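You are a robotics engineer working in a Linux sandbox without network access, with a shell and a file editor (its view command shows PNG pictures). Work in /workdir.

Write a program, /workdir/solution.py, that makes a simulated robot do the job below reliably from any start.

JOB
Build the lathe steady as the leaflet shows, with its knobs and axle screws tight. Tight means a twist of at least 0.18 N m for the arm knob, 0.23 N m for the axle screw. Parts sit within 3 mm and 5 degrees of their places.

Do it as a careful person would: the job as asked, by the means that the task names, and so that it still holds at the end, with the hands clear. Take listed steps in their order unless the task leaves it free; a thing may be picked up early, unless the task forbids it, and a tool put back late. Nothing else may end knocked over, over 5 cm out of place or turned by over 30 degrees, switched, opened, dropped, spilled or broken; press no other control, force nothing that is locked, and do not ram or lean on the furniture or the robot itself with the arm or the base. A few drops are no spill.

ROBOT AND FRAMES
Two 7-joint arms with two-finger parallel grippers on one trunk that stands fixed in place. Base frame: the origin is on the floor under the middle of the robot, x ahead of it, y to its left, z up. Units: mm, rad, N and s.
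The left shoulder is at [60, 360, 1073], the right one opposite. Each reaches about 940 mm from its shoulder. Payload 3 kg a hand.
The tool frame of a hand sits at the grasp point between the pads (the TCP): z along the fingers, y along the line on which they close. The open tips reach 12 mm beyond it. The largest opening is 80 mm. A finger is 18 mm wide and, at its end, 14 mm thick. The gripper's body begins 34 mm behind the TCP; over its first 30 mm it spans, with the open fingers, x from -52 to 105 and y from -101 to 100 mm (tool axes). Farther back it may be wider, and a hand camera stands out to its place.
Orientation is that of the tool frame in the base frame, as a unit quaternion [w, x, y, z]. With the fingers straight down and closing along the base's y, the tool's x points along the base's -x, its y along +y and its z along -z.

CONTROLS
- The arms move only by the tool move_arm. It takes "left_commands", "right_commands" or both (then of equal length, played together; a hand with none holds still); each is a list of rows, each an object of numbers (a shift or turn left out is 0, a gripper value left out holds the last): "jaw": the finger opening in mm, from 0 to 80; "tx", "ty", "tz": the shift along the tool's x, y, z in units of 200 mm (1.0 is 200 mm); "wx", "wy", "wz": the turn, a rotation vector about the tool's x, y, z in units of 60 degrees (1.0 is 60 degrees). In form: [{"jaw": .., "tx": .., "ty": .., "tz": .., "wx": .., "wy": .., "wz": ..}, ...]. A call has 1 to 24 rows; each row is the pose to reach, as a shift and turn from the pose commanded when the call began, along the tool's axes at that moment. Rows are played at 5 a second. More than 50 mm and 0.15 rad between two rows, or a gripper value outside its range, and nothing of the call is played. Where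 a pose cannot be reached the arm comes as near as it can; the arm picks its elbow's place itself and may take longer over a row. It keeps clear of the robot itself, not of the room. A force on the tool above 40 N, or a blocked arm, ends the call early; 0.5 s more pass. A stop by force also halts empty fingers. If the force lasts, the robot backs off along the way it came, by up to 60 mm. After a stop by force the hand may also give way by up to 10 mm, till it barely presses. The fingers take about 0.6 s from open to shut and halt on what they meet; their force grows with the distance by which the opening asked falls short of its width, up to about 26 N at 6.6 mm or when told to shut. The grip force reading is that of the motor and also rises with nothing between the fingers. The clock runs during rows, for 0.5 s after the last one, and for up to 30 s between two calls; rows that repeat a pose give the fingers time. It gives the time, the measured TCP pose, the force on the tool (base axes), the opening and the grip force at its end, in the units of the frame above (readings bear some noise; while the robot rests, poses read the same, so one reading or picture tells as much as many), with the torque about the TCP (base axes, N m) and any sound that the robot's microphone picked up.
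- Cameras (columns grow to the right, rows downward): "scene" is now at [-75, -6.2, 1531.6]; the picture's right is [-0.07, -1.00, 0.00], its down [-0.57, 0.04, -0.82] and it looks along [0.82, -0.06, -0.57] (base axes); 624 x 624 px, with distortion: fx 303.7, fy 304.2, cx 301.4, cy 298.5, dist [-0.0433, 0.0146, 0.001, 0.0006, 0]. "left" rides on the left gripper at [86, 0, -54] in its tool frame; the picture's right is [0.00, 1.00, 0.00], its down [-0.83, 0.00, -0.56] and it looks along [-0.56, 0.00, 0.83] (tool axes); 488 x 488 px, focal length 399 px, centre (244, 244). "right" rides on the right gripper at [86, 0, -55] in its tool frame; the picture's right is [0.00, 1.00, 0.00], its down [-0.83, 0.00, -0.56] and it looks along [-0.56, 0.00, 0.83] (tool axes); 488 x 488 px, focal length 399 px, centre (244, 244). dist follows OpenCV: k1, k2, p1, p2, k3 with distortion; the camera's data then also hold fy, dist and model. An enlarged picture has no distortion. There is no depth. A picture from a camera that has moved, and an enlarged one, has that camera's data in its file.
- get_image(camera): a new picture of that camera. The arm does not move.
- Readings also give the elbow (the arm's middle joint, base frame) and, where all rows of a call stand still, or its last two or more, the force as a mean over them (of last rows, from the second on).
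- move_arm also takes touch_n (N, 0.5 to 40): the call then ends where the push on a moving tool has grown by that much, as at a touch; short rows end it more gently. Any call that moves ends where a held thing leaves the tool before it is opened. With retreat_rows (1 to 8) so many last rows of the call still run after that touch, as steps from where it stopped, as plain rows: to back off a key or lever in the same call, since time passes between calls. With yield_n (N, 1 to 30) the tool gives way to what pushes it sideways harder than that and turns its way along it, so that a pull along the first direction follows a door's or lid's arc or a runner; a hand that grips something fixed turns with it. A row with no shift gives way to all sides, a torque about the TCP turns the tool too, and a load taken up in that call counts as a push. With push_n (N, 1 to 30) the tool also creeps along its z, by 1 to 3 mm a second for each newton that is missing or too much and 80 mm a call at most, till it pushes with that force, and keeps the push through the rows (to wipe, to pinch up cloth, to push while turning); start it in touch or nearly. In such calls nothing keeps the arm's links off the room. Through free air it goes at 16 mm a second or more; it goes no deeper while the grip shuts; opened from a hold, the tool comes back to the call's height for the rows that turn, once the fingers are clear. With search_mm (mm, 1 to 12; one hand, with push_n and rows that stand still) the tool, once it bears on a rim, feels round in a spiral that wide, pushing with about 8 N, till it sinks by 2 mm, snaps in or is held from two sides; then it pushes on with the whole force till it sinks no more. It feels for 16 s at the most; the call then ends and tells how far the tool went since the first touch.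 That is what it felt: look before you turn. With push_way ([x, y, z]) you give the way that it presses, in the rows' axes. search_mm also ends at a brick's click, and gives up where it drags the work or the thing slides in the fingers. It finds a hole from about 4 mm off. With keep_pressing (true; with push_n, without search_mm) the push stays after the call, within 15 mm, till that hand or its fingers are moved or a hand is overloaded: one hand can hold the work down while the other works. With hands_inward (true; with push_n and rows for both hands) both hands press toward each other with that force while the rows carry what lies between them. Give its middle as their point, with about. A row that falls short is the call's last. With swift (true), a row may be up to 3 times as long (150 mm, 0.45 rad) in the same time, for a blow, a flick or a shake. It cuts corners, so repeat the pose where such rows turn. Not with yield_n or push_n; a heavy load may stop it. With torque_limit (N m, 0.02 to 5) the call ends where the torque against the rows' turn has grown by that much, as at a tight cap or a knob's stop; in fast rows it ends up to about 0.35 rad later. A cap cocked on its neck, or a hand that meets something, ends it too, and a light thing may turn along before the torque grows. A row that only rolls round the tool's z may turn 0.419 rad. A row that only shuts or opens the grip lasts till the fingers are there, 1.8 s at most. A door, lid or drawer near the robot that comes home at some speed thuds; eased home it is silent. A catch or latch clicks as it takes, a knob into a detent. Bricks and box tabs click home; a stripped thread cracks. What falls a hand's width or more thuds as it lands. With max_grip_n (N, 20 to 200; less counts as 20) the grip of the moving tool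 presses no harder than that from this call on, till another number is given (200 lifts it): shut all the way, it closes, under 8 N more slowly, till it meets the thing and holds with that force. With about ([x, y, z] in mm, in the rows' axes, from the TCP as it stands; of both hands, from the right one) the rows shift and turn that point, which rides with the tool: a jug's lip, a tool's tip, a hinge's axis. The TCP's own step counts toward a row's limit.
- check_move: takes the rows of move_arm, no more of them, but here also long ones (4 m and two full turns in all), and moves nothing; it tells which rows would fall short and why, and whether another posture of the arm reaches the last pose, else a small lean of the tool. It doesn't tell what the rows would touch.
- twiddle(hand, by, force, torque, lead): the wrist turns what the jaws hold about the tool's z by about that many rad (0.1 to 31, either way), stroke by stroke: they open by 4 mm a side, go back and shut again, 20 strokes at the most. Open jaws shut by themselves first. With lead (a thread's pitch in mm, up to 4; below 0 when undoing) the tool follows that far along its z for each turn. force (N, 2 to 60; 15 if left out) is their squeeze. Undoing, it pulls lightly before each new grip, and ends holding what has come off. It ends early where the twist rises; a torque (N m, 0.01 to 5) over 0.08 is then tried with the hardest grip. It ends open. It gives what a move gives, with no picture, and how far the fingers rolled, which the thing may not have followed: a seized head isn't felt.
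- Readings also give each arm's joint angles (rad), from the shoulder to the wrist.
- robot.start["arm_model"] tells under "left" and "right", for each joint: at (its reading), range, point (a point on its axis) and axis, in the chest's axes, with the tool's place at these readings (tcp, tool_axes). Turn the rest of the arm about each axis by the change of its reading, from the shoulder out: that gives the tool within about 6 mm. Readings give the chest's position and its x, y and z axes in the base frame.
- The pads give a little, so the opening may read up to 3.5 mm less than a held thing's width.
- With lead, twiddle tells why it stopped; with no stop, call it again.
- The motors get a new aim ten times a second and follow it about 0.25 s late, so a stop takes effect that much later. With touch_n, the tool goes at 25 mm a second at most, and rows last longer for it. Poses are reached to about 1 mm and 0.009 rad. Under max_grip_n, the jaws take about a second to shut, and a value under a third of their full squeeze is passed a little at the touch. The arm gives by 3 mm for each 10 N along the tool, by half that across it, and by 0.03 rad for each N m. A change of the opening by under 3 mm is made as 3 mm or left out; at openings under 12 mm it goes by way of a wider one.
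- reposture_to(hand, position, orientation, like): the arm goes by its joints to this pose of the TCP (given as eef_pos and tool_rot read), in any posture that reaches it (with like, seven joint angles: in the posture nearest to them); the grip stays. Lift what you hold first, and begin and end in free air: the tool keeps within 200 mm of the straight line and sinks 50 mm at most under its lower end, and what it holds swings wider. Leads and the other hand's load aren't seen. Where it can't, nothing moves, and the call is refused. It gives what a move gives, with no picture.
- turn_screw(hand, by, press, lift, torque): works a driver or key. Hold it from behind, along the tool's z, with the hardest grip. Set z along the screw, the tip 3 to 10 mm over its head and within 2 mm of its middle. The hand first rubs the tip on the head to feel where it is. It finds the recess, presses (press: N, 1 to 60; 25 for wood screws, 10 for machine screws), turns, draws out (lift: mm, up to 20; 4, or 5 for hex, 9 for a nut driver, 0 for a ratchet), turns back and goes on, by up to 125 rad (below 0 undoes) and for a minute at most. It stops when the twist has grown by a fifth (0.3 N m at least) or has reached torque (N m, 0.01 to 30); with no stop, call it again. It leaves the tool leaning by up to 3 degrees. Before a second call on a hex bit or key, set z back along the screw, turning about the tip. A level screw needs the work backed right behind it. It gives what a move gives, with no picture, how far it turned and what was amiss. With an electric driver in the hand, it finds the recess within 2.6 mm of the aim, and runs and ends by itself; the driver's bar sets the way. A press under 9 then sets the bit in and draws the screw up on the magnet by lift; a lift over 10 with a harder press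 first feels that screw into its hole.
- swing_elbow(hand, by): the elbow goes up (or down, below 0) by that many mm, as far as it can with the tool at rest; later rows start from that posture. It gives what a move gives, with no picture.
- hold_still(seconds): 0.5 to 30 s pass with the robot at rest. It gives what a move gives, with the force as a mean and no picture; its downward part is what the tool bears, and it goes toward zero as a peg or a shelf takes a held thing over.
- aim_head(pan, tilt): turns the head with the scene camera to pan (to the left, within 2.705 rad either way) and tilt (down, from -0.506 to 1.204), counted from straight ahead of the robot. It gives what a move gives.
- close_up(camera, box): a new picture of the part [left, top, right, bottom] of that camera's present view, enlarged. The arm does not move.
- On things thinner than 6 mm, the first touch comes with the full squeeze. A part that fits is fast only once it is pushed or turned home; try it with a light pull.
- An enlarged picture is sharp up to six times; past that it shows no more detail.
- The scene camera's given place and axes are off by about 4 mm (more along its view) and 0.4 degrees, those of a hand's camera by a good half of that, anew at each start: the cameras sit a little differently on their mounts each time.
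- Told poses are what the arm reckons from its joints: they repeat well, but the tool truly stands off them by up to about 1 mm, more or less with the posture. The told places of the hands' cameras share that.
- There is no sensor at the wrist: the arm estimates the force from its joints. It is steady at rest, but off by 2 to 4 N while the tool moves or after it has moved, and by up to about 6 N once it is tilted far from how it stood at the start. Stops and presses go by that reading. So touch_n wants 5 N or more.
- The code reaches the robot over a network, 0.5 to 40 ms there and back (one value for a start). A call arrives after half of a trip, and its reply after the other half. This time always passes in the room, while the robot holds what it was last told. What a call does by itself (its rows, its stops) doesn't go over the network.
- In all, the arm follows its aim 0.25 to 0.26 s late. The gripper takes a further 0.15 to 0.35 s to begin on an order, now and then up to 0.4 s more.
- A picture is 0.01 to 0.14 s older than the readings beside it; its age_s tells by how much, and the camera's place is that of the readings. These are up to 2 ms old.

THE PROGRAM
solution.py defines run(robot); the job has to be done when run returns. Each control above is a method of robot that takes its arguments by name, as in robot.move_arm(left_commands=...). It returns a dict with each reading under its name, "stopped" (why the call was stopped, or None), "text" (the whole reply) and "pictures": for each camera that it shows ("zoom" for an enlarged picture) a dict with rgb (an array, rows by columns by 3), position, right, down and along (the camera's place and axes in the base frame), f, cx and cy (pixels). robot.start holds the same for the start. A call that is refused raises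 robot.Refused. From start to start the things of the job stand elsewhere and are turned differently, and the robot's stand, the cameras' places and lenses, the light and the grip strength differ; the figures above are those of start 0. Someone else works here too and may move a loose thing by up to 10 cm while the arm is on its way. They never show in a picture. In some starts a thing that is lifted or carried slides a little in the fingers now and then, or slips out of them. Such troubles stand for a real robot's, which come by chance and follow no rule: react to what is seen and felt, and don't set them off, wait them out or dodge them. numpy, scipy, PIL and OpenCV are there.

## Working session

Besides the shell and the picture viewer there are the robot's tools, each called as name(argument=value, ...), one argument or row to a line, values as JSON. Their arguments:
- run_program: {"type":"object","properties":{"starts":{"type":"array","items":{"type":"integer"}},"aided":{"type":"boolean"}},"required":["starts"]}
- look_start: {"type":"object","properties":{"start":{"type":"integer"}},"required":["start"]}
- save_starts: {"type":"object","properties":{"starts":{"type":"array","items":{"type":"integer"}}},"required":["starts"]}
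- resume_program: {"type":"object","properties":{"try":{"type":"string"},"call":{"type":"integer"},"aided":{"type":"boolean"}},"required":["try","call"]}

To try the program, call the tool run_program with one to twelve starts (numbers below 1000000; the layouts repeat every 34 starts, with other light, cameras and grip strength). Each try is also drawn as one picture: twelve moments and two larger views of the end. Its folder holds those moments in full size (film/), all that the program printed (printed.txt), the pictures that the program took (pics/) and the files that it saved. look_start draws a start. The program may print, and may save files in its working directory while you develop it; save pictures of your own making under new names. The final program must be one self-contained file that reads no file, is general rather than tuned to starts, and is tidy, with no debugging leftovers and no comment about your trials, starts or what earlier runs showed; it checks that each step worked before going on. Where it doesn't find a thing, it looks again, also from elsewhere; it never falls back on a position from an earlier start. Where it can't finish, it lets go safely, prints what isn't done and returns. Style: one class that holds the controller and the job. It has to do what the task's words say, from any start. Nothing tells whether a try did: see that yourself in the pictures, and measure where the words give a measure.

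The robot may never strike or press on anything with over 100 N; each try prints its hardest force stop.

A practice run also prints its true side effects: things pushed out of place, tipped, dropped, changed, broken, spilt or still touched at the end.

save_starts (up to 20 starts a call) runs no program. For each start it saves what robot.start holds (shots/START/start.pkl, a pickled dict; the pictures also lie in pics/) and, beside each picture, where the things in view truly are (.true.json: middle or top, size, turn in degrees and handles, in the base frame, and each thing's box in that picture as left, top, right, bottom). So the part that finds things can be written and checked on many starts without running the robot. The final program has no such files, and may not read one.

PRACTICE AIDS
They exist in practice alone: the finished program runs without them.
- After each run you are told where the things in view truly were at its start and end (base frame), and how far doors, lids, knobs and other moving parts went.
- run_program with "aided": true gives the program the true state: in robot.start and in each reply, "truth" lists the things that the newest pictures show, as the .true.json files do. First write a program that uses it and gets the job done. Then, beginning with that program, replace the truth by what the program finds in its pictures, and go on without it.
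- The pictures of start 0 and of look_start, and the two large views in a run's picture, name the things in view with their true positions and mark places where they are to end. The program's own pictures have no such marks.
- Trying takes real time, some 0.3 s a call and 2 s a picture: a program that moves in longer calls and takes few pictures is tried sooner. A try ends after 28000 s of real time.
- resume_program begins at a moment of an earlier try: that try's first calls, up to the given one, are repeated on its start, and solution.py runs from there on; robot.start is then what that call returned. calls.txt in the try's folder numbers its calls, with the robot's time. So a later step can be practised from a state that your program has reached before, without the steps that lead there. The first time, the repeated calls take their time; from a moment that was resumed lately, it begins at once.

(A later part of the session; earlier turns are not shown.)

```bash
cd /workdir && cat src/a_geo.py src/b_models.py src/c_fit.py
```

```text
"""Builds the lathe steady shown on the leaflet with a two-armed robot.

Units are mm, rad, N and s. A pose is a 4 x 4 matrix; a part's own z axis
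points up when the part is mounted, and its origin lies on its lowest face.
"""
from functools import cache
from itertools import product
from types import SimpleNamespace as Bag

import cv2
import numpy as np
from scipy.optimize import least_squares
from scipy.spatial.transform import Rotation

deg = np.radians
UP = np.array([0.0, 0.0, 1.0])
FINGERS_DOWN = np.diag([-1.0, 1.0, -1.0])
HANDS = ("left", "right")


# ---------------------------------------------------------------- poses

def unit(v):
    v = np.asarray(v, float)
    return v / (np.linalg.norm(v) + 1e-12)


def units(vectors):
    return vectors / (np.linalg.norm(vectors, axis=-1, keepdims=True) + 1e-9)


def ramp(values, low, high):
    return np.clip((values - low) / (high - low), 0, 1)


def turn(vector):
    """Rotation matrix of a rotation vector."""
    return cv2.Rodrigues(np.asarray(vector, float))[0]


def turn_vector(matrix):
    return Rotation.from_matrix(matrix).as_rotvec()


def heading(angle):
    return np.array([np.cos(angle), np.sin(angle), 0.0])


def bearing(v):
    return float(np.arctan2(v[1], v[0]))


def wrap(angle, period=2 * np.pi):
    return (angle + period / 2) % period - period / 2


def angle_between(a, b):
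    return float(np.arccos(np.clip(unit(a) @ unit(b), -1, 1)))


def pose(position=(0, 0, 0), rotation=None):
    result = np.eye(4)
    result[:3, 3] = position
    if rotation is not None:
        result[:3, :3] = rotation
    return result


def level_pose(position, yaw=0.0):
    return pose(position, turn(UP * yaw))


def apply(frame, points):
    return np.asarray(points, float) @ frame[:3, :3].T + frame[:3, 3]


def inverse(frame):
    return pose(-frame[:3, :3].T @ frame[:3, 3], frame[:3, :3].T)


def shifted(frame, shift):
    return pose(frame[:3, 3] + shift, frame[:3, :3])


def turned(frame, vector, about):
    """The frame turned by a rotation vector about a point."""
    rotation = turn(vector)
    return pose(about + rotation @ (frame[:3, 3] - about), rotation @ frame[:3, :3])


def swing(a, b):
    """Rotation vector of the shortest turn from direction a to direction b."""
    axis = np.cross(a, b)
    if np.linalg.norm(axis) < 1e-9:
        axis = np.cross(a, [0.6, 0.8, 0.1])
    return unit(axis) * angle_between(a, b)


def blend(a, b, share):
    """The pose that lies a share of the way from a to b."""
    spin = turn_vector(b[:3, :3] @ a[:3, :3].T)
    return pose(a[:3, 3] + share * (b[:3, 3] - a[:3, 3]), turn(spin * share) @ a[:3, :3])


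def line(a, b, step=45.0):
    """Poses on the straight way from a to b, no more than a step and 0.135 rad apart."""
    way = inverse(a) @ b
    count = int(np.ceil(max(np.linalg.norm(way[:3, 3]) / step, np.linalg.norm(turn_vector(way[:3, :3])) / 0.135, 1)))
    return [blend(a, b, row / count) for row in range(1, count + 1)]


def tool_pose(position, yaw, lean=0.0, toward=0.0):
    """Fingers down with the camera on the side of yaw + pi, then leaned so
    that the fingers point a little toward the bearing `toward`."""
    tip = turn(np.cross(heading(toward), UP) * lean)
    return pose(position, tip @ turn(UP * yaw) @ FINGERS_DOWN)


# ---------------------------------------------------------------- solids

def circle(radius, z, centre=(0, 0), corners=32):
    a = np.arange(corners) * 2 * np.pi / corners
    return np.c_[centre[0] + radius * np.cos(a), centre[1] + radius * np.sin(a), np.full(corners, float(z))]


def rectangle(length, width, z, centre=(0, 0)):
    signs = np.array([[1, 1], [-1, 1], [-1, -1], [1, -1]])
    return np.c_[signs * [length / 2, width / 2] + centre, np.full(4, float(z))]


def cylinder(radius, low, high, centre=(0, 0), chamfer=0.0, corners=32):
    rings = [(radius - chamfer, low), (radius, low + chamfer), (radius, high - chamfer), (radius - chamfer, high)]
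    cloud = np.vstack([circle(r, z, centre, corners) for r, z in (rings if chamfer else rings[1:3])])
    return Bag(round=True, frame=pose([*centre, (low + high) / 2]), cloud=cloud, bore=0.0,
               half=np.array([radius, radius, (high - low) / 2]))


def block(length, width, low, high, centre=(0, 0), yaw=0.0):
    frame = level_pose([*centre, (low + high) / 2], yaw)
    half = np.array([length, width, high - low]) / 2
    cloud = apply(frame, np.vstack([rectangle(length, width, z) for z in (-half[2], half[2])]))
    return Bag(round=False, frame=frame, cloud=cloud, bore=0.0, half=half)


def changed(bag, **changes):
    """A copy with some values replaced."""
    return Bag(**{**vars(bag), **changes})


def placed(frame, solid):
    return changed(solid, frame=frame @ solid.frame, cloud=apply(frame, solid.cloud))


def shell(low, high, spacing):
    """Points on the surface of a box."""
    axes = [np.linspace(a, b, int(np.ceil((b - a) / spacing)) + 1) for a, b in zip(low, high)]
    points = np.stack(np.meshgrid(*axes), -1).reshape(-1, 3)
    return points[(np.isclose(points, low) | np.isclose(points, high)).any(1)]


def skin(solid, spacing=None):
    """Points on the surface of a solid."""
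    points = shell(-solid.half, solid.half, spacing or max(3.0, solid.half.max() / 12))
    if solid.round:
        across = np.abs(points[:, :2]).max(1) / (np.hypot(*points[:, :2].T) + 1e-9)
        points[:, :2] *= across[:, None]
    return apply(solid.frame, points)


def layer(*solids, dark=False, marks=(), mute=False):
    """Solids of one colour. Marks are the outlines of openings: (polygon, direction that it faces).

    A mute layer has no outline of its own; it only hides those beneath it.
    """
    return Bag(solids=solids, dark=dark, marks=marks, mute=mute)


# ---------------------------------------------------------------- the parts

RING_TOP, STUD_TOP, STUD_RADIUS, SLOT, HOLE = 18.0, 46.0, 104.0, 17.0, -45.0
STUDS = deg([0, 120, 240])
BOARD_TOP, KEY_BLOCK, KEY_DEPTH = 9.0, np.array([110.0, -290.0, 45.0]), 43.0


def rounded(length, width, low, high, radius):
    cuts = np.array([[0, 1, 1], [1, 0, 1], [1, 1, 0], [0.42, 0.42, 0.42]]) * radius
    cloud = np.vstack([block(length - 2 * x, width - 2 * y, low + z, high - z).cloud for x, y, z in cuts])
    return changed(block(length, width, low, high), cloud=cloud)


def cone(narrow, wide, low, high):
    return changed(cylinder(wide, low, high), cloud=np.vstack([circle(narrow, low), circle(wide, high)]))


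def opening(radius, z, centre=(0, 0), facing=UP):
    return circle(radius, z, centre), facing


def model(*layers, height):
    solids = [solid for part in layers for solid in part.solids]
    return Bag(layers=layers, solids=solids, height=height, middle=UP * height / 2,
               skin=np.vstack([skin(solid) for solid in solids]))


MODELS = {
    "board": model(
        layer(block(305, 795, -0.1, 0), dark=True),
        layer(block(160, 24, 0, 12, (-50, -292)), block(160, 24, 0, 28, (-50, -355)),
              marks=[opening(radius, z, (x, y)) for x in (-115, -50, 15)
                     for radius, z, y in ((5.4, 12, -292), (3.3, 28, -355))]),
        layer(block(36, 40, 0, KEY_BLOCK[2], KEY_BLOCK[:2]), marks=[opening(3.8, KEY_BLOCK[2], KEY_BLOCK[:2])]),
        height=0),
    "ring": model(
        layer(changed(cylinder(125, 0, RING_TOP), bore=66), block(60, 140, 0, RING_TOP, (-120, 0)),
              marks=[(circle(67.5, RING_TOP, corners=64), UP)]),
        layer(*[block(44, 6.5, RING_TOP, RING_TOP + 3.6, (heading(a) * 96.6 + heading(a + np.pi / 2) * side)[:2], a)
                for a in STUDS for side in (-18, 18)], dark=True),
        layer(*[cylinder(3, RING_TOP, STUD_TOP, heading(a)[:2] * STUD_RADIUS, 0.8) for a in STUDS],
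              *[cylinder(4, RING_TOP, RING_TOP + 16, (-134, y), 0.9) for y in (-40, 40)]),
        height=36),
    "foot": model(
        layer(block(120, 28, 0, 30), marks=[opening(4.3, z, (x, 0), UP * np.sign(z - 1))
                                            for x in (-40, 40) for z in (0, 30)]),
        height=30),
    "arm": model(
        layer(block(118, 28, 0, 12), marks=[opening(5.3, 12, (HOLE, 0)), (rectangle(23, 6.9, 12, (SLOT, 0)), UP)]),
        height=12),
    "washer": model(
        layer(cylinder(13, 0, 9, chamfer=0.5), marks=[opening(3.4, 8.6), opening(3.4, 0.4, facing=-UP)]),
        height=9),
    "knob": model(
        layer(cylinder(7, 0, 9, chamfer=0.5)),
        layer(cylinder(12.7, 9, 22, chamfer=1),
              *[cylinder(4.4, 9, 22, heading(a)[:2] * 11.4, 1, 16) for a in deg(np.arange(0, 360, 60))], dark=True),
        height=22),
    "axle": model(
        layer(cylinder(5, 0, 6, chamfer=0.5), cylinder(9, 6, 11, chamfer=0.6), cylinder(6, 11, 30, chamfer=0.6),
              marks=[opening(3.1, 29.2)]),
        height=30),
    "wheel": model(
        layer(cylinder(19, 0.4, 17.6, chamfer=2, corners=28),
              marks=[opening(6.25, 17.5), opening(6.25, 0.5, facing=-UP)]),
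        height=18),
    "screw": model(
        layer(cylinder(2.85, 0, 35.5, chamfer=0.9), cylinder(8.9, 35.5, 36.8), cylinder(4.8, 36.8, 42, chamfer=0.4),
              dark=True),
        height=42),
    "key": model(
        layer(cylinder(2.5, 0, 76), dark=True),
        layer(cone(4.1, 7.9, 76, 92), rounded(75.5, 19.8, 92, 114, 3)),
        height=114),
}


# ---------------------------------------------------------------- pictures

def project(shot, points):
    local = (np.asarray(points, float) - shot.frame[:3, 3]) @ shot.frame[:3, :3]
    return local[..., :2] / np.maximum(local[..., 2:], 1e-3) * shot.f + shot.centre


def unproject(shot, pixels, z):
    """Where the rays through pixels meet the level z."""
    flat = (np.asarray(pixels, float) - shot.centre) / shot.f
    rays = np.concatenate([flat, np.ones_like(flat[..., :1])], -1) @ shot.frame[:3, :3].T
    return shot.frame[:3, 3] + rays * (z - shot.frame[2, 3]) / np.minimum(rays[..., 2:], -1e-3)


def scale_at(shot, point):
    """Pixels per mm at a point."""
    return shot.f / max((point - shot.frame[:3, 3]) @ shot.frame[:3, 2], 1.0)


def sample(image, pixels):
    pixels = np.asarray(pixels, np.float32)
    return cv2.remap(image, pixels[..., 0], pixels[..., 1], cv2.INTER_LINEAR, borderMode=cv2.BORDER_REPLICATE)


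def hull(pixels):
    """Indices of the convex hull, running so that (dy, -dx) points outward."""
    return cv2.convexHull(pixels.astype(np.float32), returnPoints=False)[:, 0]


def depth_inside(polygon, pixels):
    """How far pixels lie inside a convex polygon."""
    along = np.roll(polygon, -1, 0) - polygon
    outward = along[:, ::-1] * [1, -1] / (np.hypot(*along.T)[:, None] + 1e-9)
    return ((polygon * outward).sum(1) - pixels @ outward.T).min(1)


def paint(mask, pixels, value=1):
    corners = cv2.convexHull(np.round(np.clip(pixels, -3e3, 3e3) * 16).astype(np.int32))
    cv2.fillConvexPoly(mask, corners, value, cv2.LINE_8, 4)


def trace(points, pixels, spacing):
    """Evenly spaced samples of a closed outline: points, pixels and outward normals."""
    along = np.roll(pixels, -1, 0) - pixels
    lengths = np.hypot(*along.T) + 1e-9
    ends = np.cumsum(lengths)
    steps = np.linspace(0, ends[-1], int(np.clip(ends[-1] / spacing, 8, 400)), endpoint=False) + 0.01
    edge = np.minimum(np.searchsorted(ends, steps), len(ends) - 1)
    share = (1 - (ends[edge] - steps) / lengths[edge])[:, None]
    spots = points[edge] + share * (np.roll(points, -1, 0) - points)[edge]
    return spots, pixels[edge] + share * along[edge], along[edge][:, ::-1] * [1, -1] / lengths[edge, None]


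def in_view(shot, points, border=3):
    """Which points lie inside the picture and behind none of its blinds (the fingers and what they hold)."""
    pixels = project(shot, points)
    seen = ((pixels > border) & (pixels < shot.size - 1 - border)).all(-1)
    for solid in shot.blinds:
        back = inverse(solid.frame)
        eye = apply(back, shot.frame[:3, 3])
        rays = apply(back, points) - eye + 1e-9
        near, far = np.sort([(-solid.half - eye) / rays, (solid.half - eye) / rays], 0)
        seen &= near.max(-1) > np.minimum(far.min(-1), 0.995)
    return seen


def in_sight(shot, points):
    """Which points are in view and not behind the shot's screen of heights."""
    seen = in_view(shot, points)
    if shot.screen is not None:
        rays = points[seen, None] + units(shot.frame[:3, 3] - points[seen])[:, None] * np.arange(4, 130, 5)[:, None]
        seen[seen] = (rays[..., 2] > height_at(shot.screen, rays) - 2).all(1)
    return seen


def outline(shot, layers, frame, spacing, focus=None):
    """The visible outline of a model: points (in its frame), normals (in the picture), dark inside or not."""
    eye = apply(inverse(frame), shot.frame[:3, 3])
    covers, found = [], []
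    for part in reversed(layers):
        loops = [(solid.cloud, part.dark) for solid in part.solids]
        loops += [(points, True) for points, facing in part.marks if unit(eye - points[0]) @ facing > 0.25]
        shapes = []
        for points, _ in loops:
            pixels = project(shot, apply(frame, points))
            order = hull(pixels)
            shapes.append((points[order], pixels[order]))
        bodies = [pixels for _, pixels in shapes[:len(part.solids)]]
        for index, (points, corners) in enumerate([] if part.mute else shapes):
            spots, pixels, normals = trace(points, corners, spacing)
            seen = np.ones(len(spots), bool)
            for other in covers:
                seen &= depth_inside(other, pixels) < -2.0
            if index < len(bodies):
                for other in bodies[:index] + bodies[index + 1:]:
                    seen &= depth_inside(other, pixels) < -0.3
            found.append(np.c_[spots, normals, np.full(len(spots), loops[index][1])][seen])
        covers += bodies
    found = np.vstack(found)
    if focus is not None:
        found = found[np.hypot(*(found[:, :2] - focus[:2]).T) < focus[2]]
    found = found[in_sight(shot, apply(frame, found[:, :3]))]
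    return found[:, :3], found[:, 3:5], found[:, 5] > 0


def edge_strength(step, dark):
    """Strength of colour steps (outside minus inside); around a dark thing only a rise counts."""
    return np.where(dark, np.maximum(step.mean(-1), 0), np.sqrt((step ** 2).mean(-1)))


def find_edges(shot, pixels, normals, dark, reach):
    """Offset along each normal, and strength, of the best edge within reach."""
    stride = max(0.5, reach / 8)
    width = max(2, int(round(0.8 / stride)))
    count = int(np.ceil(reach / stride)) + 1
    offsets = np.arange(-count - width, count + width + 1) * stride
    spots = pixels[:, None] + offsets[:, None] * normals[:, None]
    across = normals[:, None, ::-1] * [1, -1] * max(1.0, stride)
    profile = sum(sample(shot.image, spots + k * across) for k in (-1, 0, 1)) / 3
    profile = cv2.blur(profile, (3, 1))
    strength = edge_strength(profile[:, 2 * width:] - profile[:, :-2 * width], dark[:, None])
    offsets = offsets[width:-width]
    before, here, after = strength[:, :-2], strength[:, 1:-1], strength[:, 2:]
    merit = np.sqrt(here) * ((here >= before) & (here > after)) * np.exp(-0.7 * (offsets[1:-1] / reach) ** 2)
    rows, best = np.arange(len(pixels)), merit.argmax(1)
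    a, b, c = before[rows, best], here[rows, best], after[rows, best]
    fine = np.clip(0.5 * (a - c) / np.minimum(a - 2 * b + c, -1e-6), -0.5, 0.5)
    gloom = 1 + 30 / (10 + profile.mean((1, 2)))
    return offsets[best + 1] + fine * stride, b * gloom * (merit[rows, best] > 0)


def best_shift(shot, pixels, normals, dark, reach):
    """The shift in the picture, within reach, that lays an outline best on edges."""
    stride = max(1.0, reach / 9)
    grid = np.arange(-9, 10) * stride
    shifts = np.stack(np.meshgrid(grid, grid), -1).reshape(-1, 2)
    shifts = shifts[np.hypot(*shifts.T) <= reach + 0.01]
    few = slice(None, None, max(1, len(pixels) // 150))
    spots, span = pixels[few] + shifts[:, None], normals[few] * max(1.5, stride)
    strength = edge_strength(sample(shot.image, spots + span) - sample(shot.image, spots - span), dark[few])
    merit = (strength / (strength + 20)).mean(1) * (1 - 0.1 * (np.hypot(*shifts.T) / reach) ** 2)
    return shifts[merit.argmax()]


def level_guesses(shot, layers, frame, pivot, count=4):
    """The poses, shifted on the level and turned about a pivot, that lay a model's outline best on edges."""
    points, normals, dark = outline(shot, layers, frame, 6)
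    if len(points) < 8:
        return []
    few, grid = slice(None, None, max(1, len(points) // 200)), np.arange(-24, 25, 3)
    shifts, span, guesses = np.array(list(product(grid, grid, [0]))), normals[few] * 2.5 * scale_at(shot, frame[:3, 3]), []
    for spun in (turned(frame, UP * angle, pivot) for angle in deg(np.arange(-28, 29, 2))):
        spots = project(shot, apply(spun, points[few]) + shifts[:, None])
        strength = edge_strength(sample(shot.image, spots + span) - sample(shot.image, spots - span), dark[few])
        merit = (strength / (strength + 20)).mean(1)
        guesses.append((merit.max(), shifted(spun, shifts[merit.argmax()])))
    return [guess for _, guess in sorted(guesses, key=lambda guess: -guess[0])[:count]]


def fit(shots, layers, frame, doubt, reach, middle=(0, 0, 0), slack=0.0, focus=None):
    """Lays a model on the edges of pictures, starting from a pose.

    doubt holds the standard deviations of that pose (shifts along and turns
    about the base axes), reach how far (mm) the outline may have to move, and
    slack how far (mm) each picture may be off against the others. With a focus
    (x, y, radius) only that much of the model counts.
    """
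    start, nudges = frame, np.zeros((len(shots), 2))
    prior = np.diag(np.maximum(np.r_[doubt, np.full(nudges.size, slack)], 1e-5) ** -2.0)
    result = Bag(pose=frame, match=0.0, pairs=[], seen=0)
    for stage, share in enumerate((1.0, 0.45, 0.45, 0.25, 0.12, 0.0, 0.0)):
        centre = apply(frame, middle)
        rows, misses, weights, widths, hits, result.pairs = [], [], [], [], [], []
        for index, shot in enumerate(shots):
            scale = scale_at(shot, centre)
            points, normals, dark = outline(shot, layers, frame, max(3.0, 0.8 * scale), focus)
            if len(points) < 8:
                continue
            world = apply(frame, points)
            pixels = project(shot, world) + nudges[index] * scale
            span = max(2.0, 0.35 * scale, share * reach * scale)
            if stage == 0:
                offsets = normals @ best_shift(shot, pixels, normals, dark, span)
                strength = np.full(len(points), 30.0)
            else:
                offsets, strength = find_edges(shot, pixels, normals, dark, span)
            depth = (world - shot.frame[:3, 3]) @ shot.frame[:3, 2]
            slope = np.c_[normals * shot.f, -((pixels - shot.centre) * normals).sum(1)] / depth[:, None]
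            slope = slope @ shot.frame[:3, :3].T
            own = np.kron(np.eye(len(shots))[index], normals * scale)
            noise = max(0.5, 0.12 * scale, 0.3 * span if stage else 0) * np.sqrt(max(1, len(points) / 40))
            sure = strength ** 2 / (strength ** 2 + 8 ** 2)
            rows.append(np.c_[slope, np.cross(world - centre, slope) * (stage > 0), own] / noise)
            misses.append(offsets / noise)
            weights.append(sure)
            widths.append(np.full(len(points), (0.4 if stage else 9) * span / noise))
            hits.append(sure * (np.abs(offsets) < max(1.2, 0.3 * scale)))
            result.pairs.append((shot, points, pixels + offsets[:, None] * normals, normals, sure))
        if not rows:
            return Bag(pose=start, match=0.0, pairs=[], seen=0)
        rows, misses, weights, widths, hits = map(np.concatenate, (rows, misses, weights, widths, hits))
        gone = np.r_[centre - apply(start, middle), turn_vector(frame[:3, :3] @ start[:3, :3].T), nudges.ravel()]
        step = np.zeros(len(gone))
        for _ in range(4):
            weight = weights / (1 + ((misses - rows @ step) / widths) ** 2) ** 2
            step = np.linalg.solve(rows.T @ (rows * weight[:, None]) + prior, rows.T @ (weight * misses) - prior @ gone)
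        frame, nudges = shifted(turned(frame, step[3:6], centre), step[:3]), nudges + step[6:].reshape(-1, 2)
        result.pose, result.match, result.seen = frame, float(hits.mean()), len(hits)
    return result


def best_of(fits):
    return max(fits, key=lambda found: found.match)


def pad_edges(shot, mount):
    """The borders between each white finger and its dark pad: points (tool frame), pixels, normals, weights."""
    shot, found = changed(shot, frame=mount), []
    for side in (1, -1):
        lines = np.array([np.linspace([8.5, 9.4, -3], [8.5, 9.4, 5], 9), np.linspace([6, 8, -6.1], [-5, 8, -6.1], 9)])
        lines = (lines + [0, shot.jaw / 2, 0]) * [1, side, 1]
        pixels = project(shot, lines)
        along = pixels[:, -1] - pixels[:, 0]
        normals = np.repeat(side * along[:, ::-1] * [1, -1] / np.hypot(*along.T)[:, None], 9, 0)
        pixels, dark = pixels.reshape(-1, 2), np.ones(18, bool)
        for reach in (30, 6):
            pixels = pixels + best_shift(shot, pixels, normals, dark, reach)
        offsets, strength = find_edges(shot, pixels, normals, dark, 3)
        found.append((lines.reshape(-1, 3), pixels + offsets[:, None] * normals, normals, (strength > 25) * 1.0))
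    return found


def calibrate(fits, mount):
    """The camera's true pose on the hand, from fits of the ring at rest and from the pads in those pictures."""
    pairs = [found.pairs[0] for found in fits]
    pads = [edges for shot, *_ in pairs for edges in pad_edges(shot, mount)]

    def corrected(frame, change):
        return frame @ pose(change[:3], turn(change[3:] / 1000))

    def misses(change):
        camera, ring = corrected(mount, change[:6]), corrected(fits[0].pose, change[6:])
        sets = [(inverse(shot.tool) @ ring, points, pixels, normals, sure * np.sqrt(40 / len(sure)))
                for shot, points, pixels, normals, sure in pairs] + [(np.eye(4), *edges) for edges in pads]
        lens = Bag(frame=camera, f=pairs[0][0].f, centre=pairs[0][0].centre)
        return np.concatenate([((project(lens, apply(frame, points)) - pixels) * normals).sum(1) * weights
                               for frame, points, pixels, normals, weights in sets] + [change[:3] / 6, change[3:6] / 12])

    best = least_squares(misses, np.zeros(12), loss="cauchy", f_scale=0.7).x
    return Bag(mount=corrected(mount, best[:6]), ring=corrected(fits[0].pose, best[6:]))
```

```bash
cd /workdir && cat src/d_space.py src/e_find.py
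```

```text
# ---------------------------------------------------------------- reach

SHOULDERS = {"left": np.array([60.0, 360.0, 1073.0]), "right": np.array([60.0, -360.0, 1073.0])}
SIDES = {"left": 1, "right": -1}
UPPER_ARM, FOREARM, FOREARM_KINK, WRIST_OFFSET, HAND_LENGTH = 326.6, 392.8, 0.212, 88.0, 207.0
ROLL_MIDDLE, ROLL_RANGE = -0.785, 2.862


def posture(hand, frames):
    """Shoulder-to-wrist distance, wrist bend, last joint's angle and forearm twist for tool poses, with the elbow up."""
    axis = frames[..., :3, 2]
    back = frames[..., :3, 3] - HAND_LENGTH * axis - SHOULDERS[hand]
    forearm = units(back * [1, 1, 0])
    offset = 0.0
    for _ in range(6):
        offset = units(offset + units(forearm - (forearm * axis).sum(-1, keepdims=True) * axis))
        wrist = back - WRIST_OFFSET * offset
        stretch = np.linalg.norm(wrist, axis=-1, keepdims=True)
        corner = np.arccos(np.clip((stretch ** 2 + FOREARM ** 2 - UPPER_ARM ** 2) / (2 * stretch * FOREARM), -1, 1))
        pitch = np.arcsin(wrist[..., 2:] / stretch) - corner - FOREARM_KINK
        forearm = np.cos(pitch) * units(wrist * [1, 1, 0]) + np.sin(pitch) * UP
    roll = np.arctan2(-(offset * frames[..., :3, 1]).sum(-1), -(offset * frames[..., :3, 0]).sum(-1))
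    bend = np.arccos(np.clip((forearm * axis).sum(-1), -1, 1))
    twist = np.arccos((units(np.cross(UP, wrist)) * units(np.cross(forearm, axis))).sum(-1))
    return stretch[..., 0], bend, ROLL_MIDDLE + wrap(SIDES[hand] * roll - ROLL_MIDDLE), twist


def nearness(hand, frames):
    """How near tool poses come to each of the arm's four limits, from 0 when far off to 1 at the limit."""
    stretch, bend, roll, twist = posture(hand, frames)
    near = [(stretch - 685) / 33, (0.7 - bend) / 0.55, (np.abs(roll - ROLL_MIDDLE) - 2.3) / 0.4, (twist - 1.7) / 0.55]
    return np.maximum(np.stack(near, -1), 0)


def strain(hand, frames):
    """Cost of coming near the arm's limits; infinite beyond them."""
    near = nearness(hand, frames)
    return np.where(near.max(-1) > 1, np.inf, near ** 2 @ [2.2, 3.0, 1.0, 1.0])


def attitude(frame):
    """The yaw and the lean (as a level vector) that give this frame through tool_pose."""
    tilt = swing(-UP, frame[:3, 2])
    return bearing(-(turn(-tilt) @ frame[:3, 0])), np.cross(UP, tilt)


def sweep(hand, start, end, roll):
    """Tool poses from start to end, four to a row, along which the last joint turns evenly from its angle `roll`.

    The lean changes evenly, early or late, and may dip on the way: whichever keeps the arm farthest from its limits.
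    """
    leans, rolls = [attitude(frame)[1] for frame in (start, end)], posture(hand, np.array([start, end]))[2]
    rolls[0] = roll + wrap(rolls[0] - roll)

    def poses(shares, haste, dip):
        mixed, eased = np.c_[1 - shares, shares], haste * shares / (1 + (haste - 1) * shares)
        lean = np.c_[1 - eased, eased] @ leans * (1 - 4 * dip * eased * (1 - eased))[:, None]
        frames = np.tile(np.eye(4), (len(shares), 1, 1))
        frames[:, :3, 3] = mixed @ [start[:3, 3], end[:3, 3]]
        frames[:, :3, :3] = Rotation.from_rotvec(np.cross(lean, UP)).as_matrix() @ FINGERS_DOWN
        spins = SIDES[hand] * (posture(hand, frames)[2] - mixed @ rolls)
        frames[:, :3, :3] = frames[:, :3, :3] @ Rotation.from_rotvec(np.outer(spins, UP)).as_matrix()
        return frames

    def demerit(style):
        return (nearness(hand, poses(shares, *style)) ** 6).mean() + 0.001 * (abs(np.log(style[0])) + style[1])

    shares = np.linspace(0, 1, 61)
    style = min(product((1, 2, 1 / 2, 5, 1 / 5, 12, 1 / 12), (0, 0.5, 1)), key=demerit)
    steps = np.diff(poses(shares, *style), axis=0)
    rows = np.maximum(np.linalg.norm(steps[:, :3, 3], axis=1) / 44, np.linalg.norm(steps[:, :3, :3], axis=(1, 2)) / 0.18)
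    rows = np.r_[0, np.cumsum(rows + 1e-6)]
    return poses(np.interp(np.linspace(0, rows[-1], 4 * int(np.ceil(rows[-1])) + 1), rows, shares), *style)


# ---------------------------------------------------------------- free space

MAP_CORNER, MAP_SIZE = np.array([400, -900]), (800, 1700)
HAND_BOXES = (((-20, -100, -104), (20, 100, -34)), ((-52, -16, -80), (-31, 16, -42)),
              ((24, -14, -80), (70, 14, -62)), ((70, -15, -78), (103, 15, -44)), ((-26, -95, -160), (26, 95, -105)))
HAND = np.vstack([*[shell(low, high, 13) for low, high in HAND_BOXES],
                  *[circle(44 if z > -150 else 58, z, corners=20) for z in range(-105, -280, -22)]])
HAND_CORNERS = np.vstack([shell(low, high, 999) for low, high in HAND_BOXES])


@cache
def fingers(inner, opening, spacing=3.6):
    """Points around the room that the fingers pass while they close from an opening to an inner width."""
    points = shell((-9, 0, -33), (9, 14 + (opening - inner) / 2, 12), spacing)
    points = points[(points[:, 2] > 4) | (np.abs(points[:, 0]) > 8.9) & ((points[:, 1] == 0) | (points[:, 1] == points[:, 1].max()))]
    points[:, 1] += inner / 2 + (points[:, 1] > 0) * np.maximum(-8 - points[:, 2], 0) * 0.8
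    return np.vstack([points, points * [1, -1, 1]])


def finger_blocks(opening):
    return [block(18.5, thick, low, high, (0, side * (opening + thick + 1) / 2))
            for side in (1, -1) for thick, low, high in ((14, -8, 12.5), (32, -34, -8))]


def build_up(heights, solids):
    """A copy of a height map with solids standing on it."""
    heights = heights.copy()
    for solid in solids:
        corners = solid.cloud[:, :2] - MAP_CORNER
        low = np.clip(corners.min(0).astype(int) - 2, 0, np.array(MAP_SIZE) - 1)
        high = np.clip(corners.max(0).astype(int) + 3, low + 1, MAP_SIZE)
        mask = np.zeros(high - low, np.uint8)
        paint(mask, (corners - low)[:, ::-1])
        if solid.bore:
            paint(mask, (apply(solid.frame, circle(solid.bore, 0))[:, :2] - MAP_CORNER - low)[:, ::-1], 0)
        patch = heights[low[0]:high[0], low[1]:high[1]]
        patch[mask > 0] = np.maximum(patch[mask > 0], solid.cloud[:, 2].max())
    return heights


def widen(heights, margin):
    return cv2.dilate(heights, cv2.getStructuringElement(cv2.MORPH_ELLIPSE, (2 * margin + 1,) * 2))


def height_at(heights, points):
    cells = np.clip(np.rint(points[..., :2] - MAP_CORNER).astype(int), 0, np.array(MAP_SIZE) - 1)
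    return heights[cells[..., 0], cells[..., 1]]


def headroom(heights, frames, points):
    """How far points that ride on frames stay above a height map."""
    world = points @ np.swapaxes(frames[..., :3, :3], -1, -2) + frames[..., None, :3, 3]
    return (world[..., 2] - height_at(heights, world)).min(-1)

# ---------------------------------------------------------------- finding things

def plan_view(shot, image, middle, span, step):
    """A square of the level through middle, seen from straight above (rows along x), and its points."""
    ticks = np.arange(-span, span + 1, step)
    points = middle + np.stack([*np.meshgrid(ticks, ticks, indexing="ij"), np.zeros((len(ticks),) * 2)], -1)
    return sample(image, project(shot, points)), points


def find_ring(shot, layers, level):
    """The fit of the ring, which is sought as a bright band between a dark bore and a dark surround."""
    grey = cv2.GaussianBlur(shot.image.mean(-1), (0, 0), 1.5 * scale_at(shot, unproject(shot, shot.centre, level)))
    grey = np.minimum(grey, np.percentile(grey, 70))
    view, points = plan_view(shot, grey, unproject(shot, shot.centre, level + RING_TOP), 330, 3)
    radius = np.hypot(*np.meshgrid(*[np.arange(-141, 142, 3)] * 2))
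    bands = [(radius > low) & (radius < high) for low, high in ((69, 122), (45, 62), (130, 142))]
    pattern = sum(weight * band / band.sum() for weight, band in zip((2, -1, -1), bands))
    centre = points.reshape(-1, 3)[cv2.filter2D(view, -1, pattern).argmax()] - UP * RING_TOP
    ring = fit([shot], [layer(MODELS["ring"].solids[0])], pose(centre), [8, 8, 5, 0, 0, 0], 10).pose
    bright = np.array([[x, y, RING_TOP] for x in (-132, -144) for y in np.linspace(-62, 62, 6)])
    dim = np.vstack([bright * [0, 1, 1] - [160, 0, 0], [[-130, 80, RING_TOP], [-130, -80, RING_TOP]],
                     *[solid.cloud[4:] * 0.7 + solid.frame[:3, 3] * 0.3 for solid in MODELS["ring"].layers[1].solids]])
    frames = [ring @ level_pose((0, 0, 0), yaw) for yaw in deg(np.arange(0, 360, 2))]
    merit = [np.subtract(*[sample(grey, project(shot, apply(frame, spots))[None]).mean() for spots in (bright, dim)])
             for frame in frames]
    return best_of(fit([shot], layers, frames[(np.argmax(merit) + third) % 180], [3, 3, 4, 0, 0, 0.05], 5)
                   for third in (0, 60, 120))


COUNTS = {"arm": 3, "foot": 1, "wheel": 3, "axle": 3, "screw": 3, "knob": 3, "washer": 3, "key": 1}
BARS, DISCS, PINS = ("arm", "foot"), ("washer", "wheel"), ("screw", "key")
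SLACK, SURE = 0.6, {kind: 0.65 if kind in BARS + DISCS else 0.5 for kind in COUNTS}
REST_TILTS = {"arm": [0], "foot": [0], "washer": [0, 90], "wheel": [0, 90], "knob": [0, 53, 90, 180],
              "axle": [0, 99], "screw": [80], "key": [86]}


def greenness(logs):
    return logs[..., 1] - (logs[..., 0] + logs[..., 2]) / 2


def tones(shot, ground, level):
    """Log colours, freed of exposure and cast so that the mat, which lies at `level`, reads zero."""
    logs = np.log(cv2.GaussianBlur(shot.image, (0, 0), 1) + 4)
    grid = np.stack(np.meshgrid(*[np.linspace(4, side - 5, 30) for side in shot.size]), -1)
    points, colours = unproject(shot, grid, level), sample(logs, grid)
    heights = height_at(ground, points)
    usable = in_view(shot, points) & (np.abs(heights - level) < 35) & (greenness(colours) < 0.15)
    offsets = colours - np.where(np.abs(heights - level)[..., None] < 1, 0, [0.74, 0.65, 0.63])
    return logs - np.median(offsets[usable if usable.any() else ...].reshape(-1, 3), 0).astype(np.float32)


def likeness(kind, logs):
    """How well colours (see tones) suit a kind of part, from 0 to 1."""
    light, warmth, green = logs.mean(-1), logs[..., 0] - logs[..., 2], greenness(logs)
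    if kind in ("knob", "screw"):
        dark = ramp(-light - 5 * green, 0.1, 0.7) if kind == "knob" else ramp(-light, 0.3, 2.0)
        return dark * (1 - ramp(warmth, 0.25, 0.5)) * (1 - ramp(green, 0.1, 0.2))
    if kind == "key":
        return ramp(-warmth, 0.5, 0.9)
    if kind == "washer":
        return ramp(light - 2.5 * warmth, 0.25, 0.75) * (1 - ramp(green, 0.1, 0.2))
    if kind in BARS:
        return ramp(warmth, 0.2, 0.32) * (0.5 + 0.5 * ramp((green - 0.03 * warmth) * (1 if kind == "foot" else -1), -0.02, 0.02))
    return ramp(warmth, 0.3, 0.55) * (0.2 + 0.8 * ramp((green - 0.13 * warmth) * (1 if kind == "axle" else -1), -0.03, 0.03))


def colour_share(kind, shots, frame):
    """How much of a part's place has the part's colour, in the picture where that is most."""
    solids = MODELS[kind].layers[-1].solids
    points = apply(frame, np.vstack([0.8 * skin(solid)[::3] + 0.2 * solid.frame[:3, 3] for solid in solids]))
    shares = [likeness(kind, sample(shot.tones, project(shot, points)[None])[0][in_sight(shot, points)]) for shot in shots]
    return float(max(share.sum() / max(len(share), 0.3 * len(points)) for share in shares))


def bush_evidence(shots, frame):
    """How much more brass than other colour there is where a knob in this pose would show its bush."""
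    bush, head = MODELS["knob"].solids[:2]
    points, total = 0.85 * skin(bush) + 0.15 * bush.frame[:3, 3], 0.0
    for shot in shots:
        rays = apply(inverse(frame), shot.frame[:3, 3]) - points
        crossings = points + rays * (2 * bush.half[2] - points[:, 2:]) / rays[:, 2:]
        bare = apply(frame, points[(rays[:, 2] < 0) | (np.hypot(*crossings[:, :2].T) > head.half[0] + 3)])
        bare = bare[in_sight(shot, bare)]
        if len(bare):
            colours = sample(shot.tones, project(shot, bare)[None])[0]
            total += (ramp(colours[:, 0] - colours[:, 2], 0.3, 0.55) - 0.3).sum()
    return total


def flipped(frame, height):
    """A pose turned upside down about a point on its z axis."""
    return frame @ pose(UP * 2 * height, turn([np.pi, 0, 0]))


def centred(kind, centre, rotation):
    return pose(centre - rotation @ MODELS[kind].middle, rotation)


def centre_of(thing):
    return apply(thing.pose, MODELS[thing.kind].middle)


def tilt_of(frame):
    return angle_between(frame[:3, 2], UP)


def terrain(heights):
    """A height map with a narrowed and a widened copy, which allow for errors beside steps."""
    return Bag(exact=heights, narrow=-widen(-heights, 2), wide=widen(heights, 2))


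def lowered(kind, frame, ground):
    """The frame moved up or down till the part touches the ground."""
    return shifted(frame, -UP * headroom(ground.narrow, frame, MODELS[kind].skin))


def overhang(kind, frame, ground):
    """How far a part's middle lies outside the points that bear it."""
    points = apply(frame, MODELS[kind].skin)
    borne = points[points[:, 2] - height_at(ground.wide, points) < 2, :2]
    if len(borne) < 2:
        return np.inf
    middle = apply(frame, MODELS[kind].middle)[:2]
    return max(0.0, -cv2.pointPolygonTest(cv2.convexHull((borne - middle).astype(np.float32)), (0, 0), True))


def attitudes(kind, tilts, step):
    """Rotations of a part with these tilts, about every so many degrees around."""
    found = []
    for tilt in tilts:
        span = 360 if tilt % 180 or kind in BARS else 60 if kind == "knob" else 1
        spin = turn(UP * deg({"knob": 30, "key": 90}.get(kind, 0)))
        found += [turn(UP * yaw) @ turn([0, deg(tilt), 0]) @ spin for yaw in deg(np.arange(0, span, step))]
    return found


def levelled(kind, frame):
    """The frame turned to the nearest tilt that the part can have on level ground."""
    if kind in DISCS and frame[2, 2] < 0:
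        frame = flipped(frame, MODELS[kind].middle[2])
    tilt = deg(min(REST_TILTS[kind], key=lambda rest: abs(deg(rest) - tilt_of(frame))))
    axis = heading(bearing(frame[:3, 2])) * np.sin(tilt) + UP * np.cos(tilt)
    return turned(frame, swing(frame[:3, 2], axis), apply(frame, MODELS[kind].middle))


def grounded(kind, frame, shots, ground):
    """The frame moved along the line of sight till the part touches the ground."""
    ray = np.mean([shot.frame[:3, 3] for shot in shots], 0) - apply(frame, MODELS[kind].middle)
    frames = np.array([shifted(frame, ray / ray[2] * rise) for rise in np.arange(-14, 14.1, 1.0)])
    return lowered(kind, frames[np.abs(headroom(ground.narrow, frames, MODELS[kind].skin)).argmin()], ground)


def examine(kind, shots, frame, ground, reach, known=False):
    """Fits a loose part near a pose, as lying flat and as leaning, and gives the likelier with its merit.

    A part that is known to be there passes on a clear outline alone, since the hand's shadow can spoil its colour.
    """
    shape, tip = MODELS[kind], 0.08 if kind in BARS else 0.3
    first = fit(shots, shape.layers, frame, [reach, reach, 2, tip, tip, 0.3], reach, shape.middle, SLACK)
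    if kind == "knob":  # its outline hardly tells on which side the bush is
        first.pose = max(first.pose, flipped(first.pose, shape.solids[1].frame[2, 3]), key=lambda side: bush_evidence(shots, side))
    things = [Bag(kind=kind, pose=first.pose, flat=False, merit=0.0)]
    for flat, start in ((True, levelled(kind, first.pose)), (False, first.pose)) if first.match > 0.3 else ():
        doubt = [2, 2, 0.05, 0, 0, 0.1] if flat else [2, 2, 0.3, tip / 2, tip / 2, 0.1]
        found = fit(shots, shape.layers, grounded(kind, start, shots, ground), doubt, 2.5, shape.middle, SLACK)
        colour = max(ramp(colour_share(kind, shots, found.pose), 0.05, 0.5), 0.85 * (known and found.match > 0.75))
        merit = found.match * min(1.0, found.seen / 25) * colour
        merit -= 0.06 * (not flat) + 0.05 * min(4.0, overhang(kind, found.pose, ground))
        things.append(Bag(kind=kind, pose=found.pose, flat=flat, merit=float(merit)))
    return max(things, key=lambda thing: thing.merit)


def identify(kind, shots, centre, rotations, ground):
    """The best fit of a part around a place. If no given rotation serves well, other attitudes are tried."""
    def best(frames, *rivals):
        fits = [examine(kind, shots, lowered(kind, frame, ground), ground, 10 if kind in BARS else 6) for frame in frames]
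        return max([*rivals, *fits], key=lambda thing: thing.merit)

    thing = best([centred(kind, centre, rotation) for rotation in rotations])
    for _ in range(2 if kind in BARS else kind == "screw"):  # a long part also fits fairly well beside its place, lengthwise
        if 0.2 < thing.merit < 0.9:
            length = thing.pose[:3, 2] * 8 if kind == "screw" else thing.pose[:3, 0] * 12
            thing = best([shifted(thing.pose, length * steps) for steps in (-2, -1, 0, 1, 2)], thing)
    if kind == "key" and thing.merit < 0.68 and colour_share(kind, shots, thing.pose) > 0.15:
        thing = best([shifted(turned(thing.pose, UP * spin, apply(thing.pose, UP * 103)), thing.pose[:3, 0] * side)
                      for spin in (0, np.pi) for side in (-20, -10, 0, 10, 20)], thing)
    if thing.flat and thing.merit > (0.85 if kind in BARS else 0.68) or colour_share(kind, shots, thing.pose) < 0.15:
        return thing
    if kind in (*BARS, "key"):
        tips = np.array([[0.3, 0, 0], [0, 0.1, 0]] if kind in BARS else [[0.2, 0, 0], [0.4, 0, 0], [0, 0, 0.4]])
        return best([turned(thing.pose, thing.pose[:3, :3] @ tip, centre_of(thing)) for tip in (*tips, *-tips)], thing)
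    tilts = {"screw": (55, 85, 115), "axle": (45, 80, 115), "knob": (25, 55, 90)}.get(kind, (25, 55))
    return best([centred(kind, centre, rotation) for rotation in attitudes(kind, tilts, 45)], thing)


def stencil(kind, rotation, step):
    """A filter that answers to a part's outline as seen from above."""
    half = int((70 if kind in (*BARS, "key") else 32) / step)
    frame, body = centred(kind, np.zeros(3), rotation), np.zeros((2 * half + 1,) * 2, np.uint8)
    for solid in MODELS[kind].solids:
        paint(body, apply(frame, solid.cloud)[:, 1::-1] / step + half)
    around = cv2.dilate(body, np.ones((7, 7), np.uint8)).astype(np.float32) - body
    if kind in DISCS and rotation[2, 2] > 0.9:
        cv2.circle(body, (half, half), int((3 if kind == "washer" else 10) / step), 0, -1)
    return (body / body.sum() - around / around.sum()).astype(np.float32)


def mosaic(shots, level):
    """The tones of pictures that were taken from one place, as seen from above on a level."""
    middle = np.mean([unproject(shot, (shot.size - 1) / 2, level) for shot in shots], 0)
    view = None
    for shot in shots:
        colours, points = plan_view(shot, shot.tones, middle, 250, 2)
        seen = in_view(shot, points, -4)
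        view = view or Bag(tones=colours, points=points, seen=seen, step=2, eye=shot.frame[:3, 3])
        view.tones[seen], view.seen = colours[seen], view.seen | seen
    return view


def footprint(solids, view, margin):
    """The mask of solids in a view from above."""
    mask, level = np.zeros(view.seen.shape, np.uint8), view.points[0, 0, 2]
    for solid in solids:
        points = view.eye + (solid.cloud - view.eye) * (level - view.eye[2]) / (solid.cloud[:, 2:] - view.eye[2])
        paint(mask, (points - view.points[0, 0])[:, 1::-1] / view.step)
    return widen(mask, int(np.ceil(margin / view.step))) > 0


def sightings(kind, view, ground, known, count):
    """Places that look like a part: (strength, centre, likely rotations). `known` solids are left out."""
    rotations = attitudes(kind, REST_TILTS[kind], 10 if kind in BARS else 15)
    rise = height_at(ground.wide, view.points) - view.points[..., 2]
    vacant = view.seen & ~footprint(known, view, 2) & (rise > -25)
    evidence = (likeness(kind, view.tones) * vacant).astype(np.float32)
    answers = np.array([cv2.filter2D(evidence, -1, stencil(kind, rotation, view.step)) for rotation in rotations])
    best = answers.max(0) * (vacant & (rise < 60))
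    for _ in range(count):
        peak = np.unravel_index(best.argmax(), best.shape)
        order = np.argsort(-answers[(slice(None), *peak)])
        chosen = [*order[:2], *[index for index in order if rotations[index][2, 2] > 0.9][:1]]
        centre = view.points[peak]
        lift = height_at(ground.narrow, centre) + (6 if kind in PINS else MODELS[kind].middle[2]) - centre[2]
        yield best[peak], centre + (view.eye - centre) * lift / (view.eye - centre)[2], [rotations[i] for i in set(chosen)]
        best[np.linalg.norm(view.points - centre, axis=-1) < (40 if kind in BARS else 14)] = 0


def facing(shots, point):
    """The shots that show some of the surroundings of a point."""
    return [shot for shot in shots if (np.abs(project(shot, point) - shot.size / 2) < shot.size / 2 + 25).all()]


def overlap(first, second):
    """Whether two fits claim the same room."""
    near = np.linalg.norm(centre_of(first) - centre_of(second))
    return near < (25 if first.kind in BARS else 7 if "screw" in (first.kind, second.kind) else 15)


def disproved(thing, phantoms):
    """Whether a find is like one that a closer look has not borne out."""
    return any(other.kind == thing.kind and thing.merit < min(other.merit + 0.1, 0.75)
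               and np.linalg.norm(centre_of(thing) - centre_of(other)) < 20 for other in phantoms)


def find_parts(kind, wanted, shots, views, ground, known, phantoms):
    """The best `wanted` loose parts of a kind."""
    found, tried = [], []
    places = [place for view in views for place in sightings(kind, view, ground, known, wanted + 6)]
    for strength, centre, rotations in sorted(places, key=lambda place: -place[0]):
        sure = [centre_of(thing) for thing in found if thing.merit > SURE[kind]]
        if strength < 0.08 or len(tried) > wanted + 12 or len(sure) >= wanted:
            break
        if all(np.hypot(*(centre - spot)[:2]) > 8 for spot in tried + sure) and facing(shots, centre):
            tried.append(centre)
            thing = identify(kind, facing(shots, centre), centre, rotations, ground)
            rivals = [other.merit for other in found if overlap(thing, other)]
            if thing.merit > max([0.3, *rivals]) and not disproved(thing, phantoms):
                found = [other for other in found if not overlap(thing, other)] + [thing]
    return sorted(found, key=lambda thing: -thing.merit)[:wanted]


def key_stand(board, yaw):
    """The pose of the key, upright in its block."""
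    return level_pose(apply(board, KEY_BLOCK - UP * KEY_DEPTH), yaw)


def fit_key(shots, board, frame):
    """The fit of the key, which can lean and turn in its block, from about this pose."""
    def settled(start):
        for reach in (6, 4, 2):
            found = fit(shots, MODELS["key"].layers, start, [0.4, 0.4, 0.5, 0.04, 0.04, 0.2], reach, UP * 22, slack)
            start = found.pose
        return found

    screen = build_up(np.zeros(MAP_SIZE, np.float32), [placed(board, MODELS["board"].solids[-1])])
    shots, slack = [changed(shot, screen=screen) for shot in shots], SLACK * (len(shots) > 1)
    found, yaws = settled(frame), bearing(frame[:3, 0]) + deg(np.arange(-85, 86, 5))
    return found if found.match > 0.7 else best_of([found, *(settled(key_stand(board, yaw)) for yaw in yaws)])


def cloth_solids(view):
    """Blocks that stand for a green cloth in a view from above."""
    green = cv2.erode((view.seen & (greenness(view.tones) > 0.2) & (likeness("axle", view.tones) < 0.1)).astype(np.uint8),
                      np.ones((5, 5), np.uint8))
    return [block(14, 14, 0, point[2] + 15, point[:2]) for point in view.points[::4, ::4][green[::4, ::4] > 0]]


def table_heights(board):
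    """Height map of the table around the board, with the leaflet that leans behind that and the planks beside it."""
    leaflet = [block(200, 700, 0, 30 + 2.4 * depth, (300 + depth, -30)) for depth in range(0, 130, 5)]
    planks = [block(200, 220, 0, 10, (256, y)) for y in (-561, 561)]
    solids = [block(900, 1350, -50, -BOARD_TOP, (255, 0)), *leaflet, *planks]
    return build_up(np.zeros(MAP_SIZE, np.float32), [placed(board, solid) for solid in solids])


def bench_heights(table, board):
    """Height map of the table with the board on it."""
    solids = [block(310, 800, -BOARD_TOP, 0), *MODELS["board"].solids[1:]]
    return build_up(table, [placed(board, solid) for solid in solids])


def fit_board(shots, frame):
    return fit(shots, MODELS["board"].layers, frame, [8, 8, 0, 0, 0, 0.02], 10, slack=SLACK).pose


def solids_of(things):
    return [placed(thing.pose, solid) for thing in things for solid in MODELS[thing.kind].solids]
```

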